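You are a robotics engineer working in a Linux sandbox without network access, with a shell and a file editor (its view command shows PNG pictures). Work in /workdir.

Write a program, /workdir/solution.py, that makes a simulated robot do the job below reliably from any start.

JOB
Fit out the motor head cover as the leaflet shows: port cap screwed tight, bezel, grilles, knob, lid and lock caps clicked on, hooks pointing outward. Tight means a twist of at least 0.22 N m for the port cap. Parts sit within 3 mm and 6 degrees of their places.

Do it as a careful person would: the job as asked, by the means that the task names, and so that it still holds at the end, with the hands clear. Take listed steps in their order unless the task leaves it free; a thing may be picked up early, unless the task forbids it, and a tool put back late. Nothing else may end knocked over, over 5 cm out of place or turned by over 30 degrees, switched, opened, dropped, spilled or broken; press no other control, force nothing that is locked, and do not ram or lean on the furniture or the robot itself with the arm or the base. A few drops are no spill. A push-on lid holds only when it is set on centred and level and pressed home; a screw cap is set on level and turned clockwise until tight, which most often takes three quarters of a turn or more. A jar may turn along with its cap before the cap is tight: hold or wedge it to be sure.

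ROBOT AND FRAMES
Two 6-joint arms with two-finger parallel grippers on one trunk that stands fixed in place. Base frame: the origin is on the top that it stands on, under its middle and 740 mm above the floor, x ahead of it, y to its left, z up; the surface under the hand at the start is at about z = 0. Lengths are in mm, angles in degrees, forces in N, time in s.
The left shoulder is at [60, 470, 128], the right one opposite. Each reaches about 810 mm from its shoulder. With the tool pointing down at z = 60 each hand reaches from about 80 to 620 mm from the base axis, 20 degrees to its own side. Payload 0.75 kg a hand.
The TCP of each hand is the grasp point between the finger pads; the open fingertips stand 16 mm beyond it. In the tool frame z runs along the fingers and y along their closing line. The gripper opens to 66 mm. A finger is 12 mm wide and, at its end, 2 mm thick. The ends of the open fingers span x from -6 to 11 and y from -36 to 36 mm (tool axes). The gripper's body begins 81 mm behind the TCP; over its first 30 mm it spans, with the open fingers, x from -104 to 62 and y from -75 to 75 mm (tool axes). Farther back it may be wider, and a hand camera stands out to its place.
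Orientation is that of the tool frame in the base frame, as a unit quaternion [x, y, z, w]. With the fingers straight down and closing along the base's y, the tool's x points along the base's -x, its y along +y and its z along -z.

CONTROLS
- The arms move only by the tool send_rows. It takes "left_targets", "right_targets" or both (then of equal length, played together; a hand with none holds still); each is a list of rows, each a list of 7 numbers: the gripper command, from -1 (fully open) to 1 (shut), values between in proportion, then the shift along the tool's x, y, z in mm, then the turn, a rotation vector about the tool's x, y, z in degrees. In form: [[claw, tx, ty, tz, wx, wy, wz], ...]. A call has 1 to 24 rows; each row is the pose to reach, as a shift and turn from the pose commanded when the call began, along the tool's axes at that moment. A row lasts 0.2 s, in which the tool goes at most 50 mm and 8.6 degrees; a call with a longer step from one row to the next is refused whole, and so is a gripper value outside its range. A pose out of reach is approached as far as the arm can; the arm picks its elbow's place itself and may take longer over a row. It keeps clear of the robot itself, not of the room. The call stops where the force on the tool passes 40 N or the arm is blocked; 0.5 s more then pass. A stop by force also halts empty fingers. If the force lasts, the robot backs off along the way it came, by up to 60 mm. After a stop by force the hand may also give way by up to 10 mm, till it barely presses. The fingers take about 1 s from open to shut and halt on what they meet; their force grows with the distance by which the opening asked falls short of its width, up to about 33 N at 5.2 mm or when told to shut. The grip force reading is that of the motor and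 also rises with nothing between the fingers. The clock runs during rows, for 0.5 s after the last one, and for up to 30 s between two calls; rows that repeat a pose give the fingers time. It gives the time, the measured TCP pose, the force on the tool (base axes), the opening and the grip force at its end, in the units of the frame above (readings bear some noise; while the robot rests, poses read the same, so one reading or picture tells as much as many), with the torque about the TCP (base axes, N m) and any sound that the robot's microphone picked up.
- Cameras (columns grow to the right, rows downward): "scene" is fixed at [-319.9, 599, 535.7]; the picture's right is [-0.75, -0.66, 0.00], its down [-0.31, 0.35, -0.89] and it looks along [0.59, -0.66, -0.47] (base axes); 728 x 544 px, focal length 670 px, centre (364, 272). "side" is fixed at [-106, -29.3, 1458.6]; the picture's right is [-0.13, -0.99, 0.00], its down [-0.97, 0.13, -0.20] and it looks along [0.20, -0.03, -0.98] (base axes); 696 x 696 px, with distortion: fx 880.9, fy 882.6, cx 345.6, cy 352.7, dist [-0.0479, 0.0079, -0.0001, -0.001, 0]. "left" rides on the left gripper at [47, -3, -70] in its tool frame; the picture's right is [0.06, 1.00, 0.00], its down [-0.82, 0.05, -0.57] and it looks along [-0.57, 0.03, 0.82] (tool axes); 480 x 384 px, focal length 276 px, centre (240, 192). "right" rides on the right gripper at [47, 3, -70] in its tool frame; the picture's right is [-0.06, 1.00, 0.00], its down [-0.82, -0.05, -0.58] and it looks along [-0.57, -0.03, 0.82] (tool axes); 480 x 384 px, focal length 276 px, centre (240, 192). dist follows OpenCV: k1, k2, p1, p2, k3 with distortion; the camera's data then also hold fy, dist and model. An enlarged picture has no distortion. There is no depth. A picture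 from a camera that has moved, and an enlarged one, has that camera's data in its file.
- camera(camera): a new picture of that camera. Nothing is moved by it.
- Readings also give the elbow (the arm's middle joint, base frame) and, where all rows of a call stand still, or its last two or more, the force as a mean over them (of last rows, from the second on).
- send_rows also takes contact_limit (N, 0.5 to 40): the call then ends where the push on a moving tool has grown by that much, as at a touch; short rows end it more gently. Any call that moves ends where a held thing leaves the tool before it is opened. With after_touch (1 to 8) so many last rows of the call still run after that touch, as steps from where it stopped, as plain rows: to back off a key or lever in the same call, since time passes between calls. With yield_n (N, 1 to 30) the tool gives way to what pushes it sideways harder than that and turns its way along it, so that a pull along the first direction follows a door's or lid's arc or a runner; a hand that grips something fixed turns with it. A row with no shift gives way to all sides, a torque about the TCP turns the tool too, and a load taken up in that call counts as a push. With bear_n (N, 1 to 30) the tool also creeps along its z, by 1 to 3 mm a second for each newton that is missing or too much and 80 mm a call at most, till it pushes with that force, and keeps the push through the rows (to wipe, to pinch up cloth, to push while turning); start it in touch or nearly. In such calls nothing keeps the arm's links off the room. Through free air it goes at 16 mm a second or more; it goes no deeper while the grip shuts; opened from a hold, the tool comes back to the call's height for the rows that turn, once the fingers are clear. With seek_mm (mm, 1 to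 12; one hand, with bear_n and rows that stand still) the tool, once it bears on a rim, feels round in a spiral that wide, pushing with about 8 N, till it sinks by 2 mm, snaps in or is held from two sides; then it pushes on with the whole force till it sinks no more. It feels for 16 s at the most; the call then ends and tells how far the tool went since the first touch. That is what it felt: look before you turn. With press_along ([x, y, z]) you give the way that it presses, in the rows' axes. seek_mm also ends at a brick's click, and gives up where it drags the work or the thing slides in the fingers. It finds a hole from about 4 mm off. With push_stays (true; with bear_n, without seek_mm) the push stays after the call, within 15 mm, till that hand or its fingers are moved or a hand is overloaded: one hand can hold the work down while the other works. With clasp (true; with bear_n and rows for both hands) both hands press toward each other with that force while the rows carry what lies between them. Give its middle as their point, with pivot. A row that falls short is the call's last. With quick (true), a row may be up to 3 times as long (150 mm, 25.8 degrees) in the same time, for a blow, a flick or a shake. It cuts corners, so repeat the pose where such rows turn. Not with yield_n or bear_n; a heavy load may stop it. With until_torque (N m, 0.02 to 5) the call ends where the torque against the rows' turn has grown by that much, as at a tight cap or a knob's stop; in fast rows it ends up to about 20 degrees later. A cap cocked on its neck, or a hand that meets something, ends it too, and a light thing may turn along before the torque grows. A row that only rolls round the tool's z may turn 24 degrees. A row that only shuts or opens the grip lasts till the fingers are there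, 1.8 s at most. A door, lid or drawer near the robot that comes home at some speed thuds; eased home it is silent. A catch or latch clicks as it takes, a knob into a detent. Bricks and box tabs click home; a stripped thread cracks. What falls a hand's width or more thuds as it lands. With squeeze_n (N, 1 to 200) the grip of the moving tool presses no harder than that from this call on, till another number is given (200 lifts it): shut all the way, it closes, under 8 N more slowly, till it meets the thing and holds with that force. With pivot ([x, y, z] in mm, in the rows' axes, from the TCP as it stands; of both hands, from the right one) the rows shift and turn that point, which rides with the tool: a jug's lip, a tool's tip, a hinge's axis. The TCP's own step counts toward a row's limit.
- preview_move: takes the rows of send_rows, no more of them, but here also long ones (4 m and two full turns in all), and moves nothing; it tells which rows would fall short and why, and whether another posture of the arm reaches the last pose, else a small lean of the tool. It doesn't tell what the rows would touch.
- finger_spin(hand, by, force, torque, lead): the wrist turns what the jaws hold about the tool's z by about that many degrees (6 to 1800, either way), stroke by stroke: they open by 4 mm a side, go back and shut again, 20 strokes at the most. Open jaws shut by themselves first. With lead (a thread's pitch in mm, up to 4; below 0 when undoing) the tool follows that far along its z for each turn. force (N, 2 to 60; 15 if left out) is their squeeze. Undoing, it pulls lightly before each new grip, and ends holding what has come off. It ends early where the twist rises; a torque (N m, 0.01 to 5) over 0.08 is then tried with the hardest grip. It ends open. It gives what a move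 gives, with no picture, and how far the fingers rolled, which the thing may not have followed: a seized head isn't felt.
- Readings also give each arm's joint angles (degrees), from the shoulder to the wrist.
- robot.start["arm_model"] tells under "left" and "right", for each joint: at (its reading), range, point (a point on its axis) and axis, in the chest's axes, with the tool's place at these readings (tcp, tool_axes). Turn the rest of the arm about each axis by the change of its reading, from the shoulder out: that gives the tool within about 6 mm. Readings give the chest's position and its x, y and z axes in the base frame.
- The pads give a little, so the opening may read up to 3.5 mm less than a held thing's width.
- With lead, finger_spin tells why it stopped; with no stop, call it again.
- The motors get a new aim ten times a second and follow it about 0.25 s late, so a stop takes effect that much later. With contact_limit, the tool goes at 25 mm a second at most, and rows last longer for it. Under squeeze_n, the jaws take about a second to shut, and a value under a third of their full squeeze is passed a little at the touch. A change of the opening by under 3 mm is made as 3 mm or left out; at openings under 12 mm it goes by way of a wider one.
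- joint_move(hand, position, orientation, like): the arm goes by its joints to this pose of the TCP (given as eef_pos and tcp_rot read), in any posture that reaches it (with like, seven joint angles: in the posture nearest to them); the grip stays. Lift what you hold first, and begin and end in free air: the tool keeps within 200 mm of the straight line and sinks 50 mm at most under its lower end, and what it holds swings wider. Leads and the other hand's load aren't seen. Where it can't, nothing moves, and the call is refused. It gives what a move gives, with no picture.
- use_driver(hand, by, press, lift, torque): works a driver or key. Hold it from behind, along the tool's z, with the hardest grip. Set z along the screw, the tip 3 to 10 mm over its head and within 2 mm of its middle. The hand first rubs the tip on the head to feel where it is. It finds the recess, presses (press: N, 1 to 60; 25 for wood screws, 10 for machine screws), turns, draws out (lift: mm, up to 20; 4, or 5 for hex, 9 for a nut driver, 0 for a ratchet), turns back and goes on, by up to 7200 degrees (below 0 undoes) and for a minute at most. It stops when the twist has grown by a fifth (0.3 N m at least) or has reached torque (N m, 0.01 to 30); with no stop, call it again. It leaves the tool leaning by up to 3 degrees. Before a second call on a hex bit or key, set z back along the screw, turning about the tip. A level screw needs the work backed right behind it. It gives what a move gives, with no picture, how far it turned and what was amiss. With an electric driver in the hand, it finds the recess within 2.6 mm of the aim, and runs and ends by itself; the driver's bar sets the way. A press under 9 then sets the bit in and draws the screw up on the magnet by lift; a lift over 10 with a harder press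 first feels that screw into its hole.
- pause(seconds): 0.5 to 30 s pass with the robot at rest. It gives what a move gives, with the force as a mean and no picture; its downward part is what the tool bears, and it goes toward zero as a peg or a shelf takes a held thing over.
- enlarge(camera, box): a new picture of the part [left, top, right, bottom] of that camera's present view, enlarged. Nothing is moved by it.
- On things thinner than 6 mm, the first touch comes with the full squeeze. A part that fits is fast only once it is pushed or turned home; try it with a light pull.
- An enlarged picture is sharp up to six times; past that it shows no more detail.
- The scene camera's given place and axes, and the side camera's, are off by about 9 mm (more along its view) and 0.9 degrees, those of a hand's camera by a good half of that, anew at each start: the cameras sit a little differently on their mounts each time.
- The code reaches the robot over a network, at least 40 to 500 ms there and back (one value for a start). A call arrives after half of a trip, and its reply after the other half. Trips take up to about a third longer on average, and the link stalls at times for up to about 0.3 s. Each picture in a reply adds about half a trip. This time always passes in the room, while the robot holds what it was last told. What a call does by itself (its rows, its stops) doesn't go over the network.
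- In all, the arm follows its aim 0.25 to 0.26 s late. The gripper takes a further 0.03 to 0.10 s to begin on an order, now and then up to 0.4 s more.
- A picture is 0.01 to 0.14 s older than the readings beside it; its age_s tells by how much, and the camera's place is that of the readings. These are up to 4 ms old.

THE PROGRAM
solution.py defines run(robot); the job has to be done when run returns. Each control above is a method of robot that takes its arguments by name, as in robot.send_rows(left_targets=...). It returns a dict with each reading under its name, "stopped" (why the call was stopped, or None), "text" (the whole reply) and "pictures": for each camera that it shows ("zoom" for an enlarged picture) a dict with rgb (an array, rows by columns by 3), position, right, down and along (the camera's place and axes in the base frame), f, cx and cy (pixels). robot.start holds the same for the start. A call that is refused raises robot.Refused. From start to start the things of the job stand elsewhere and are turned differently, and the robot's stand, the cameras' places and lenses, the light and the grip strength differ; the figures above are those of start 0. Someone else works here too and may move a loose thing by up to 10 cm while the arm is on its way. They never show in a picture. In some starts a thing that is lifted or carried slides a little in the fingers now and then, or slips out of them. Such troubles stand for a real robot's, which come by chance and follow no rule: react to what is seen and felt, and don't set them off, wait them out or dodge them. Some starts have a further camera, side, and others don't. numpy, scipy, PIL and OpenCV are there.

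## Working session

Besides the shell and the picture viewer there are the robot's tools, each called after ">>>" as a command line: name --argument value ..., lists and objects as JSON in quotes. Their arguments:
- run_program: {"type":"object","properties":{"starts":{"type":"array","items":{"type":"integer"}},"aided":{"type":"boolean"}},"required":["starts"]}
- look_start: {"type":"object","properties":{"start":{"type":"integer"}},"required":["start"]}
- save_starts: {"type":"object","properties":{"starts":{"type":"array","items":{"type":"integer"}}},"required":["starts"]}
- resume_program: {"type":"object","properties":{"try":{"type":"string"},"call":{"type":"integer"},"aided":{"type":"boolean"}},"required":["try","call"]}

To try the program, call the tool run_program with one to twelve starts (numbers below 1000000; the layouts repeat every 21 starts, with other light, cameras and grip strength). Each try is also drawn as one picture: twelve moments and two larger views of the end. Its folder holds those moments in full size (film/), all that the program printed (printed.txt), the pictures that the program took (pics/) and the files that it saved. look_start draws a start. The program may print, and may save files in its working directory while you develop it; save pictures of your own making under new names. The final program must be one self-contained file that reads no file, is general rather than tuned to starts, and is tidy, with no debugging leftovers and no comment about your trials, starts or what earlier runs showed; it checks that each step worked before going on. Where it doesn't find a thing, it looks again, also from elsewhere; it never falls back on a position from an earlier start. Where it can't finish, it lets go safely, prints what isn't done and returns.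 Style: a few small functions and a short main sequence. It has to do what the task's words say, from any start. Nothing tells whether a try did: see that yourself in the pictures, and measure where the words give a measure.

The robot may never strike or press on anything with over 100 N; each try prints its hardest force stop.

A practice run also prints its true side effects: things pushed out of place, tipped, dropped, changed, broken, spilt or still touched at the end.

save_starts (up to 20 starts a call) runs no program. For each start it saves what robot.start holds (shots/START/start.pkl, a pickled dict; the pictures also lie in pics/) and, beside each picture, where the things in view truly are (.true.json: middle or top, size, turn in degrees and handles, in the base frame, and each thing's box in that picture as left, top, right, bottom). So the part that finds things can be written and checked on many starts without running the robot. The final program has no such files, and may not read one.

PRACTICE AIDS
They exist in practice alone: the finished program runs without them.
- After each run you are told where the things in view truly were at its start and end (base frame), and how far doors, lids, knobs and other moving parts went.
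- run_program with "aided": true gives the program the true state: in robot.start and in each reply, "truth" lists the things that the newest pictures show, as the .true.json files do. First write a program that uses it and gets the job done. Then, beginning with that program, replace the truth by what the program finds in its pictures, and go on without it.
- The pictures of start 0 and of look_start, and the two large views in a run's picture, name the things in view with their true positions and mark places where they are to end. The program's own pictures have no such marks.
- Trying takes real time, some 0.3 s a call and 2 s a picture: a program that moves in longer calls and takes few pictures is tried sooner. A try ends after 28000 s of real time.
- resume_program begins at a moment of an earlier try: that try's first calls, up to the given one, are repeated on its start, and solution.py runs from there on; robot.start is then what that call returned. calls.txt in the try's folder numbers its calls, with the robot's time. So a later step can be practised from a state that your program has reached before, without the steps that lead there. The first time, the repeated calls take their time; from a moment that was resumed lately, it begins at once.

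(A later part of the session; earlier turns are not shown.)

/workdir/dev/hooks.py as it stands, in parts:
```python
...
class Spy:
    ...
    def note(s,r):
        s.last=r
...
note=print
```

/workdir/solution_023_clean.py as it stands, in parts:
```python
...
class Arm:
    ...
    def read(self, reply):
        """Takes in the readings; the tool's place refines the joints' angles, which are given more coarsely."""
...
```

```bash
cd /workdir && cat src/h_plan.py src/i_hold.py src/j_job.py
```

```text
# ---------------------------------------------------------------- choosing grasps

@dataclass(eq=False)
class Seat:
    kind: Kind
    pose: np.ndarray
    rim: float          # how far above its seat the part stands on the rim of its guide
    inside: float       # how far above its seat it is surely in that guide
    snaps: bool = False


def on_deck(x, y, z=0., yaw=0.):
    return shift(x, y, DECK + z) @ turn('z', yaw)


SEATS = [Seat(SEAL, on_deck(100, 0), 20, 18.2), Seat(CAP, on_deck(100, 0, 9), 11, 9.6),
         *(Seat(FILTER, on_deck(52, y), 10, 5) for y in (62, -62)),
         *(Seat(GRILLE, on_deck(52, y), 10, 6, True) for y in (62, -62)),
         *(Seat(kind, on_deck(ROW, y), 9, 4.5) for kind, y in
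           ((RED_SWITCH, 63), (GREEN_SWITCH, 35), (LENS, 11), (CONTROLLER, -17), (OUTLET, -55))),
         Seat(BEZEL, on_deck(ROW, 0), 11, 5, True),
         Seat(KNOB, on_deck(ROW, -17, 22), 10, 6, True), Seat(LID, on_deck(ROW, -55, 21), 9, 5.5, True),
         Seat(HANDLE, on_deck(0, 0), 18.7, 8),
         *(Seat(LOCK, on_deck(0, y, 8), 10.7, 6.5, True) for y in (80, -80)),
         Seat(HOOK, on_deck(0, 117, yaw=180), 16, 7), Seat(HOOK, on_deck(0, -117), 16, 7)]
LEANS = np.array([0, 5, 10, -10, 15, 20, -20, 25, 30, 35, 40])


@dataclass(eq=False)
class Plan:
    cost: float = np.inf
    arm: Arm = None
    thing: Thing = None
    grasp: np.ndarray = None    # the tool's pose in the part's frame
    span: float = 0.            # the part's size between the fingers
    opening: float = 66.
    goal: np.ndarray = None


def awkwardness(arm, tool):
    """What speaks against working at a pose: infinite where it, or the way up from it, is out of reach."""
    if not (arm.reaches(tool) and arm.reaches(shift(z=35) @ tool)):
        return np.inf
    q, balls = arm.joints(tool), hand_balls(66)[:12]
    from_shoulder = (norm(apply(inv(arm.model.base) @ tool, balls[:, :3])[:, :2], axis=1) - balls[:, 3]).min()
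    return (abs(q[3]) / 10 + abs(q[5]) / 15 + max(0., 65 - q[2]) ** 2 / 60 + max(0., 30 - q[4]) / 2
            + max(0., 130 - from_shoulder) + sum(20 * max(0., 1 - norm(q - other) / 25) for other in arm.mishaps))


def holds(arm, world, thing, pose, lean, spares, limit):
    """The cost, heading and opening of each way to hold a part at a pose with the tool leaning so much against it."""
    kind, found, best = thing.kind, [], []
    sways = (-35, 0, 35) if kind in (SEAL, CAP) and pose[2, 3] > DECK + 5 else (0,)
    for yaw in kind.spans:
        tool, lengthwise = pose @ kind.grasp(yaw, lean), yaw % 180 == 0 and not kind.round
        cost = (180 - tilt_of(tool)) ** 2 / 80 + 10 * lengthwise
        if cost < limit and tilt_of(tool) > 125 and not (kind.stem and lengthwise and not 45 < abs(lean) < 115):
            found.append((cost + max(awkwardness(arm, pose @ kind.grasp(yaw + sway, lean)) for sway in sways), yaw, tool))
    for cost, yaw, tool in sorted(found, key=lambda way: way[0]):
        if cost >= (min(best)[0] if best and kind.round else limit):
            break
        shut = apply(shift(z=-4) @ tool, hand_balls(0)[:, :3])
        between = world.clearance(shut[shut[:, 2] > Thing(kind, pose).top + 10], 0, thing)
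        for spare in spares:
            opening = min(66, kind.spans[yaw] + spare)
            room = min(between, *(world.hand_clearance(shift(z=z) @ tool, opening, thing) for z in (0, 25)))
            if room > 0:
                best.append((cost + max(0., 6 - room) ** 2 + (spares[0] - spare) / 2, yaw, opening))
            if room > 6:
                break
    return sorted(best)


def plan(arms, world, thing, start, goal, limit=np.inf, leans=LEANS):
    """The best way to take a part from one pose to another with one grasp, if there is one under a limit of cost."""
    kind, best = thing.kind, Plan(limit)
    for lean, arm in itertools.product(leans, arms):
        ends = holds(arm, world, thing, goal, lean, [8], best.cost)
        starts = holds(arm, world, thing, start, lean, [22, 15, 9], best.cost - ends[0][0]) if ends else []
        for (first, yaw, opening), (last, end, _) in itertools.product(starts, ends):
            if first + last < best.cost and (end - yaw) % (kind.period or 1) == 0:
                best = Plan(first + last, arm, thing, kind.grasp(yaw, lean), kind.spans[yaw], opening,
                            goal @ turn('z', end - yaw))
    return best


def free_spots(world, thing, key):
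    """Poses on the bench or the deck with room for a part, at places well apart, in the order of a key of the place."""
    kind, taken = thing.kind, []
    low, high = kind.shape.corners.min(0), kind.shape.corners.max(0)
    footprint = np.mgrid[low[0]:high[0]:5j, low[1]:high[1]:15j, 8:9].reshape(3, -1).T
    places = [np.array([x, y, DECK * (np.hypot(x, y) < 155)]) for x in range(-300, 200, 15) for y in range(-420, 421, 15)
              if abs(np.hypot(x, y) - 155) > 25 + kind.radius]
    for place in sorted(places, key=key):
        if all(norm(place - other) > 35 for other in taken):
            poses = [shift(*place) @ turn('z', yaw) for yaw in np.arange(0, kind.period or 1, 45)]
            poses = [pose for pose in poses if world.clearance(apply(pose, footprint), but=thing) > (7 if place[2] else 12)]
            taken += [place] * bool(poses)
            yield from poses


def relay(arms, world, thing, goal, limit):
    """The first half of the best way to a goal by a place where the part is set down and taken anew."""
    def farness(place):
        return max(norm(place[:2] - arm.model.base[:2, 3]) for arm in arms) - place[2]

    best = Plan(limit)
    for spot in itertools.islice(free_spots(world, thing, farness), 8 if thing.kind.round else 32):
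        second = plan(arms, world, thing, spot, goal, best.cost)
        first = plan(arms, world, thing, thing.pose, spot, 2 * (best.cost - second.cost))
        if first.arm:
            best, first.cost = first, first.cost / 2 + second.cost
    return best


def righting(arms, world, thing):
    """The next move to stand a fallen part up: a quarter turn of the wrist in the open, or else the way there."""
    kind, ways, quarters = thing.kind, [Plan()], round(tilt_of(thing.pose) / 90)
    heading = min(kind.spans, key=lambda yaw: (thing.pose @ turn('z', yaw))[2, 0] + .2 * (yaw % 180 == 0))
    for arm, bearing, radius in itertools.product(arms, range(-10, 100, 10), (370, 420)):
        place = shift(*arm.model.base[:2, 3]) @ turn('z', yaw_of(arm.model.base) - arm.side * bearing) @ shift(radius)
        lying, turned = (place @ kind.resting(turn('y', 90 * k) @ turn('z', -heading)) for k in (quarters, quarters - 1))
        if world.clearance(apply(place, [[0, 0, 10]]), max(kind.radius, kind.height / 2), thing) > 20:
            limit, lean = min(way.cost for way in ways), [90 * quarters - 38]
            second = plan([arm], world, thing, lying, turned, limit, lean)
            first = plan(arms, world, thing, thing.pose, lying, limit - second.cost, 90 * quarters + LEANS)
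            first.cost += second.cost
            ways += [way for way in (first, plan([arm], world, thing, thing.pose, turned, limit, lean)) if way.arm]
    return min(ways, key=lambda way: way.cost)


# ---------------------------------------------------------------- taking and setting down

STEADY, SLIPPED = [.15, .15, .15, .15, .15, .15], [3, .5, 3, 1, 6, 1]
TIGHT = .22 + .2        # N m; the reading also holds the wrist's friction


def close_up(arm, thing):
    """A picture enlarged round a thing."""
    pixels = arm.view.project(apply(inv(arm.model.camera(arm.q)) @ thing.pose, thing.kind.shape.corners))
    half = arm.view.size / 2 * max(.4, ((np.ptp(pixels, axis=0) + 60) / arm.view.size).max())
    if half[0] > .42 * arm.view.size[0]:
        return arm.look()
    middle = ((pixels.min(0) + pixels.max(0)) / 2).clip(half, arm.view.size - half)
    return arm.look([*(middle - half), *(middle + half)])


def best_of(*fits):
    """The first of some fits, unless a later one is clearly better."""
    note('    fits', *['%.2f' % found.score for found in fits], to_vector(inv(fits[0].pose) @ fits[-1].pose))
    return functools.reduce(lambda best, other: other if other.score > 1.2 * best.score else best, fits)


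def track_cover(arm, world):
    """Follows the cover, which has some play in its ring."""
    picture = arm.look()
    held = [(arm.hold.thing.kind.shape, inv(picture.pose) @ arm.hold.pose, 2.)] if arm.hold else []
    found = fit([(picture, [picture.fingers, *held])], world, np.eye(4), doubt([1.5, 1.5, 0, 0, 0, .7]))
    note(f'   [{picture.n}] cover {found.score:.2f} n={found.count}', to_vector(found.pose)[[0, 1, 5]], to_vector(found.pose @ world.cover)[[0, 1, 5]])
    if found.score > .25 and found.count > 60:
        world.move_cover(found.pose)


class Hold:
    """A part between the fingers."""

    def __init__(self, arm, world, thing):
        self.arm, self.world, self.thing, self.grasp = arm, world, thing, inv(thing.pose) @ arm.tool

    @property
    def pose(self):
        return self.arm.tool @ inv(self.grasp)

    @property
    def foot(self):
        return inv(self.grasp)[:3, 3]

    def check(self, *slacks):
        """Looks how the part sits in the fingers."""
        self.thing.pose = self.pose
        picture = close_up(self.arm, self.thing)
        self.thing.pose = self.pose
        pinch = inv(self.pose) @ shift(*apply(self.arm.tool, TIP - [0, 0, 4])) @ turn('z', yaw_of(self.arm.tool @ DOWN))
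        found = best_of(*(measure([picture], self.world, self.thing, slack, pinch) for slack in slacks))
        note(f'   [{picture.n}] held', to_vector(inv(self.pose @ pinch) @ found.pose @ pinch))
        if found.score > .15:
            self.thing.pose, self.grasp = found.pose, inv(found.pose) @ self.arm.tool

    def carry(self, pose):
        self.arm.follow(route(self.arm, self.world, pose @ self.grasp, self.arm.opening, self.thing, self.grasp))

    def stir(self, pose, radius):
        """Rubs the part once round a small circle about a pose, so that it can drop into its guide."""
        angles = np.arange(10) * np.pi / 4 + np.arctan2(*(self.pose - pose)[1::-1, 3])
        twist = 15 * radius / max(self.thing.kind.radius, 25)
        poses = [shift(radius * np.cos(a), radius * np.sin(a)) @ pose @ turn('z', twist * np.sin(1.5 * a)) for a in angles]
        self.arm.bear([self.arm.steer(pose @ self.grasp, self.foot, self.arm.q) for pose in poses], 2, self.foot)

    def lower(self, goal, seat):
        """Lets the part down from above its guide, stirring it where it is held up; tells whether it got in."""
        arm, rim, radius = self.arm, shift(z=seat.rim) @ goal @ self.grasp, 0.
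        arm.poise(rim, self.foot, 9)
        note('    poise', to_vector(inv(goal) @ self.pose) - [0, 0, seat.rim + 9, 0, 0, 0])
        arm.sink(rim, self.foot, 3.5)
        for _ in range(30):
            height = self.pose[2, 3] - goal[2, 3]
            note(f'    stir {radius:.1f}', to_vector(inv(goal) @ self.pose))
            if height < seat.inside or arm.clicked:
                return True
            if radius > 4:
                break
            if radius:
                self.stir(shift(z=height) @ goal, radius)
            else:
                arm.bear([arm.joints(shift(z=max(0, height - step)) @ goal @ self.grasp) for step in (0, 1.5, 3)], 1, self.foot)
            radius = 0. if self.pose[2, 3] - goal[2, 3] < height - 1.2 else radius + .9
        return False

    def release(self):
        self.arm.bear([self.arm.q] * 2)
        self.thing.pose = self.pose
        self.arm.grip(self.arm.opening + 9)
        self.arm.hold = None
        lift_clear(self.arm, self.world, self.thing.top - apply(self.arm.tool, TIP)[2] + 21)


def lift_clear(arm, world, height):
    """Raises the hand by a height, or by more where it needs that to open wide, and opens it."""
    while height < 90 and world.hand_clearance(shift(z=height) @ arm.tool, 66) < 8:
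        height += 10
    arm.follow(arm.line(arm.tool, shift(z=height) @ arm.tool, 6))
    arm.grip(66)


def confirm(world, thing, found):
    """Takes over a fit of a thing, or forgets the thing if it isn't there."""
    if found.score < np.clip(.65 * thing.score, .18, .4):
        world.things.remove(thing)
        raise Trouble(f'the {thing.kind.name} is not where it was')
    thing.pose = found.pose


def track(arm, world, thing):
    """Brings the pose of a loose thing up to date."""
    before, found = thing.pose, settle([arm.look()], world, thing)
    note(f'   [{arm.robot.n}] track {found.score:.2f}/{thing.score:.2f}', to_vector(inv(thing.pose) @ found.pose), 'z %.1f' % found.pose[2, 3])
    confirm(world, thing, found)
    if not alike(thing.kind, before, thing.pose, 7, 12):
        raise Trouble(f'the {thing.kind.name} has moved')


def take(world, way):
    arm, thing, kind = way.arm, way.thing, way.thing.kind
    clear, beyond = thing.top - apply(thing.pose @ way.grasp, TIP)[2] + 10, 0.
    arm.set_opening(66)
    arm.follow(route(arm, world, shift(z=clear + 30) @ thing.pose @ way.grasp, 66))
    track(arm, world, thing)
    arm.set_opening(way.opening)
    arm.poise(thing.pose @ way.grasp, TIP, clear)
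    found = measure([close_up(arm, thing)], world, thing, lying(1.5, 2))
    note(f'   [{arm.robot.n}] near {found.score:.2f}', to_vector(inv(thing.pose) @ found.pose), 'z %.1f' % found.pose[2, 3])
    confirm(world, thing, found)
    for _ in range(3):
        above = arm.sink(thing.pose @ way.grasp, TIP, beyond)
        note('    down', apply(arm.tool, TIP) - apply(thing.pose @ way.grasp, TIP), to_vector(inv(arm.tool) @ thing.pose @ way.grasp)[3:])
        beyond += .7 * above
        if not 1.5 < above < 6:
            break
    if above > 4:
        raise Trouble(f'the fingers do not get down to the {kind.name}')
    arm.bear([arm.q])
    arm.grip(0)
    note('    opening', arm.opening, way.span)
    if abs(arm.opening + 1 - way.span) > 3:
        arm.grip(way.opening)
        raise Trouble(f'the {kind.name} does not sit in the fingers')
    arm.hold = Hold(arm, world, thing)
    arm.hold.check([.5, 1.5, .3, .3, .3, 2])
    return arm.hold


def set_down(hold, pose):
    hold.carry(shift(z=20) @ pose)
    hold.check(STEADY, SLIPPED)
    hold.arm.poise(pose @ hold.grasp, hold.foot, 10)
    hold.arm.sink(pose @ hold.grasp, hold.foot, 3.5)
    hold.release()
    hold.thing.pose = shift(*hold.thing.pose[:2, 3] - pose[:2, 3]) @ pose


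def insert(hold, seat, place):
    """Sets a held part into its guide, at a place given in the cover's frame."""
    arm, world = hold.arm, hold.world
    if seat.kind is CAP and alike(CAP, hold.pose, world.cover @ place, seat.inside - 2, 8):
        return
    hold.carry(shift(z=seat.rim + 14) @ world.cover @ place)
    arm.clicked = False
    for _ in range(4):
        hold.check(STEADY, SLIPPED)
        track_cover(arm, world)
        if hold.lower(world.cover @ place, seat):
            return
        arm.follow(arm.line(arm.tool, shift(z=seat.rim + 12) @ world.cover @ place @ hold.grasp, 5))
    raise Trouble(f'the {seat.kind.name} does not go in')


def press(arm, pose, point, forces):
    """Presses toward a pose, harder whenever nothing gives, till it clicks; gives how far above it the point ends."""
    for force in forces:
        height = np.inf
        while -2 < arm.above(pose, point) < height - 1 and not arm.clicked:
            height = arm.above(pose, point)
            try:
                arm.bear([arm.joints(shift(z=max(0, height - step)) @ pose) for step in (2, 4)], force, point)
            except Trouble:
                return height
            note('    press', force, apply(arm.tool, point) - apply(pose, point), arm.reply[arm.hand + '_ft_force'])
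    return arm.above(pose, point)


def press_on_top(arm, world, thing, goal, forces):
    """Presses a part with the ends of both fingers, one of them on its high side if it leans."""
    kind, ways = thing.kind, []
    opening = 38 if kind.wall else max(kind.width - 19, 4)
    for heading, lean in itertools.product(range(0, 360, 15) if kind.round else (-90, 90), range(0, 41, 5)):
        corner = np.array([7 if lean else 1.5, 0, TIP[2]])
        tool = goal @ pointing([0, 0, kind.height], heading, lean) @ shift(*TIP - corner)
        cost = awkwardness(arm, tool) + lean ** 2 / 40 + 200 * abs(thing.pose[:2, 2] @ tool[:2, 0])
        if cost < np.inf:
            ways.append((cost + 3 * max(0., 4 - world.hand_clearance(tool, opening, thing)) ** 2, tool, corner))
    if not ways:
        raise Trouble(f'the top of the {kind.name} is out of reach')
    _, tool, corner = min(ways, key=lambda way: way[0])
    top = shift(z=max(0., thing.top - goal[2, 3] - kind.height)) @ tool
    arm.set_opening(opening)
    arm.follow(route(arm, world, shift(z=18) @ top, 66))
    arm.poise(top, corner, 8)
    arm.sink(top, corner, 3)
    note('    touch', apply(arm.tool, corner) - apply(tool, corner), arm.opening, 'lean %.0f' % (180 - tilt_of(tool)), thing.pose[:2, 2] @ tool[:2, :2])
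    height = press(arm, tool, corner, forces)
    arm.bear([arm.q] * 2)
    lift_clear(arm, world, 25)
    return height


def screw_on(hold, goal):
    """Turns the held cap clockwise, stroke by stroke, till it stands and the twist is well over what is asked."""
    arm = hold.arm
    heading, lean = yaw_of(hold.grasp @ DOWN), 180 - tilt_of(hold.grasp)
    grasps = {angle: shift(z=3) @ goal @ CAP.grasp(heading + angle, lean) for angle in range(110, -111, -5)}
    costs = {angle: awkwardness(arm, tool) + 99 * (hold.world.hand_clearance(tool, 60, hold.thing) < 2)
             for angle, tool in grasps.items()}
    beyond = [angle for angle, cost in costs.items() if cost > costs[0] + 12]
    first, last = min([115, *(angle for angle in beyond if angle > 20)]), max([-115, *(angle for angle in beyond if angle < -20)])
    stroke = [shift(z=hold.pose[2, 3] - goal[2, 3]) @ goal @ turn('z', angle) @ hold.grasp for angle in range(0, last, -5)]
    for _ in range(1100 // (first - last - 10)):
        for k in range(1, len(stroke), 4):
            arm.follow([arm.joints(tool) for tool in stroke[k:k + 4]], 3, hold.foot)
            note('    turn', k, to_vector(inv(stroke[k:k + 4][-1]) @ arm.tool), arm.reply[arm.hand + '_moment'], arm.reply[arm.hand + '_ft_force'])
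            if arm.reply[arm.hand + '_moment'][2] > TIGHT:
                return
        stroke = [grasps[angle] for angle in range(first - 5, last, -5)]
        arm.bear([arm.q])
        arm.grip(60)
        arm.follow([arm.joints(shift(z=3) @ tool) for tool in stroke[::-1]])
        arm.sink(stroke[0], TIP)
        arm.grip(0)
    raise Trouble('the port cap does not get tight')


# ---------------------------------------------------------------- the job

def bring(arms, world, seat):
    """Takes a part for a seat, by way of another place where that is easier; gives the hold and the place on the cover."""
    goal = shift(z=seat.inside) @ world.cover @ seat.pose
    for detours in range(6)[::-1]:
        things = search(arms, world, seat.kind)
        way = min([Plan(), *(plan(arms, world, thing, thing.pose, goal) for thing in things)], key=lambda way: way.cost)
        relays = [righting(arms, world, thing) if tilt_of(thing.pose) > 45 else
                  relay(arms, world, thing, goal, min(way.cost - 20, 150)) for thing in things if way.cost > 40 and detours]
        first = min([way, *(other for other in relays if other.arm)], key=lambda way: way.cost)
        if not first.arm:
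            raise Trouble(f'no {seat.kind.name} can be ' + ('reached' if things else 'found'))
        note('==', seat.kind.name, first.arm.hand, 'lean %.0f open %.0f cost %.0f' % (180 - tilt_of(first.grasp), first.opening, way.cost), 'RELAY %.0f' % first.cost if first is not way else '', int(time.time() - T0))
        park(arms, world, but=first.arm)
        first.arm.mishaps += [first.arm.joints(pose @ first.grasp) for pose in (first.thing.pose, first.goal)]
        hold = take(world, first)
        if first is way:
            return hold, seat.pose @ inv(goal) @ way.goal
        set_down(hold, first.goal)


def inspect(arm, world, thing, goal):
    """Looks where a part that has been let go is; gives its pose relative to its goal."""
    picture = close_up(arm, thing)
    found = best_of(measure([picture], world, thing, [1, 1, 1, .7, .7, 6 if thing.kind.round else 1], guess=goal),
                    measure([picture], world, thing, [2, 2, 4, 5, 5, 6]))
    note(f'   [{picture.n}] SEAT', thing.kind.name, arm.clicked, to_vector(inv(goal) @ found.pose))
    thing.score = 0.
    confirm(world, thing, found)
    return inv(goal) @ found.pose


def fit_part(arms, world, seat):
    hold, place = bring(arms, world, seat)
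    insert(hold, seat, place)
    arm, thing, goal, felt = hold.arm, hold.thing, world.cover @ place, np.inf
    try:
        if seat.kind is CAP:
            screw_on(hold, goal)
        elif seat.kind is not SEAL:
            felt = press(arm, goal @ hold.grasp, hold.foot, (6, 12, 17) if seat.snaps else (3,))
    finally:
        hold.release()
    for presses in range(6 if seat.kind is SEAL else 3)[::-1]:
        if seat.kind in (SEAL, CAP):
            track_cover(arm, world)
        goal = world.cover @ place
        off = inspect(arm, world, thing, goal)
        centred, level, low = norm(off[:2, 3]) < 4, tilt_of(off) < 4.5, off[2, 3] < (4 if felt < 1.5 else 2)
        if centred and level and low and (arm.clicked or not seat.snaps):
            thing.pose, thing.fitted = goal @ turn('z', yaw_of(off) * seat.kind.round), seat
            return
        if not (presses and centred) or seat.kind is CAP or off[2, 3] > seat.inside + 1.5 or tilt_of(off) > 15:
            raise Trouble(f'the {seat.kind.name} is not seated')
        hard = seat.snaps or seat.kind is SEAL and level and off[2, 3] < 12
        felt = press_on_top(arm, world, thing, goal, (8, 15, 20, 24, 27, 30) if hard else (2, 8, 14))


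def review(arms, world):
    """Looks the cover over from both sides; a part that has left its seat counts as missing again."""
    pictures = []
    for arm, x in itertools.product(arms[::-1], (-50, 40)):
        tip = np.array([x, 90 * arm.side, 145])
        park(arms, world, but=arm)
        arm.follow(route(arm, world, pointing(tip, arm.bearing(tip), 25), 66))
        pictures.append(arm.look())
    for thing in [thing for thing in world.things if thing.fitted]:
        scores = [measure([picture], world, thing, lying(1.5, 2)).score for picture in pictures
                  if view_of(picture, world, thing) > .3]
        note('   review', thing.kind.name, np.array(scores))
        if max(scores, default=1) < .18:
            world.things.remove(thing)


def empty_seats(world):
    return [seat for seat in SEATS if all(thing.fitted is not seat for thing in world.things)]


def recover(arm, world):
    """Sets down what the hand still holds, and gets it clear."""
    hold = arm.hold
    if hold and arm.opening > 2:
        for spot in free_spots(world, hold.thing, lambda place: norm(place - hold.pose[:3, 3]) + 3 * place[2]):
            if awkwardness(arm, spot @ hold.grasp) < 25 and world.hand_clearance(spot @ hold.grasp, 66, hold.thing) > 5:
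                set_down(hold, spot)
                break
    elif hold:
        arm.hold = None
        world.things.remove(hold.thing)
        x, y = hold.pose[:2, 3]
        world.falls[hold.thing.kind] = np.array([x, y, 12 + DECK * (np.hypot(x, y) < 140)])
        lift_clear(arm, world, 60)
    if world.hand_clearance(arm.tool, 66) < 15:
        lift_clear(arm, world, 25)


def persist(arms, world, step, *arguments):
    """Tries a step again after each trouble, six times at the most."""
    for arm in arms:
        arm.mishaps.clear()
    for left in range(6)[::-1]:
        try:
            for arm in arms:
                recover(arm, world)
            return step(arms, world, *arguments)
        except Trouble as trouble:
            note('TROUBLE', str(trouble)[:200])
            if not left:
                raise


def run(robot):
    arms, world = [Arm(robot, 'left'), Arm(robot, 'right')], World()
    note(DATA.update(world=world, arms=arms) or '')
    try:
        survey(arms, world)
        note('found', len(world.things), dump('models', {a.hand: a.model.__dict__ for a in arms}) or '')
        for _ in range(3):
            for seat in empty_seats(world):
                persist(arms, world, fit_part, seat)
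            persist(arms, world, review)
            if not empty_seats(world):
                break
    except Trouble as trouble:
        print('Stopped:', trouble)
    try:
        persist(arms, world, park)
    except Trouble as trouble:
        print('The hands could not be parked:', trouble)
    missing = ', '.join(seat.kind.name for seat in empty_seats(world))
    print('Not fitted: ' + missing if missing else 'All parts are fitted.')
```

```bash
cd /workdir && cmp solution.py solution_023_clean.py && echo same && grep -c "note(" solution.py; grep -n "open(\|pickle\|truth" solution.py | head; python3 -c "import ast;ast.parse(open('solution.py').read())" && echo ok
```

```text
same
0
ok
```

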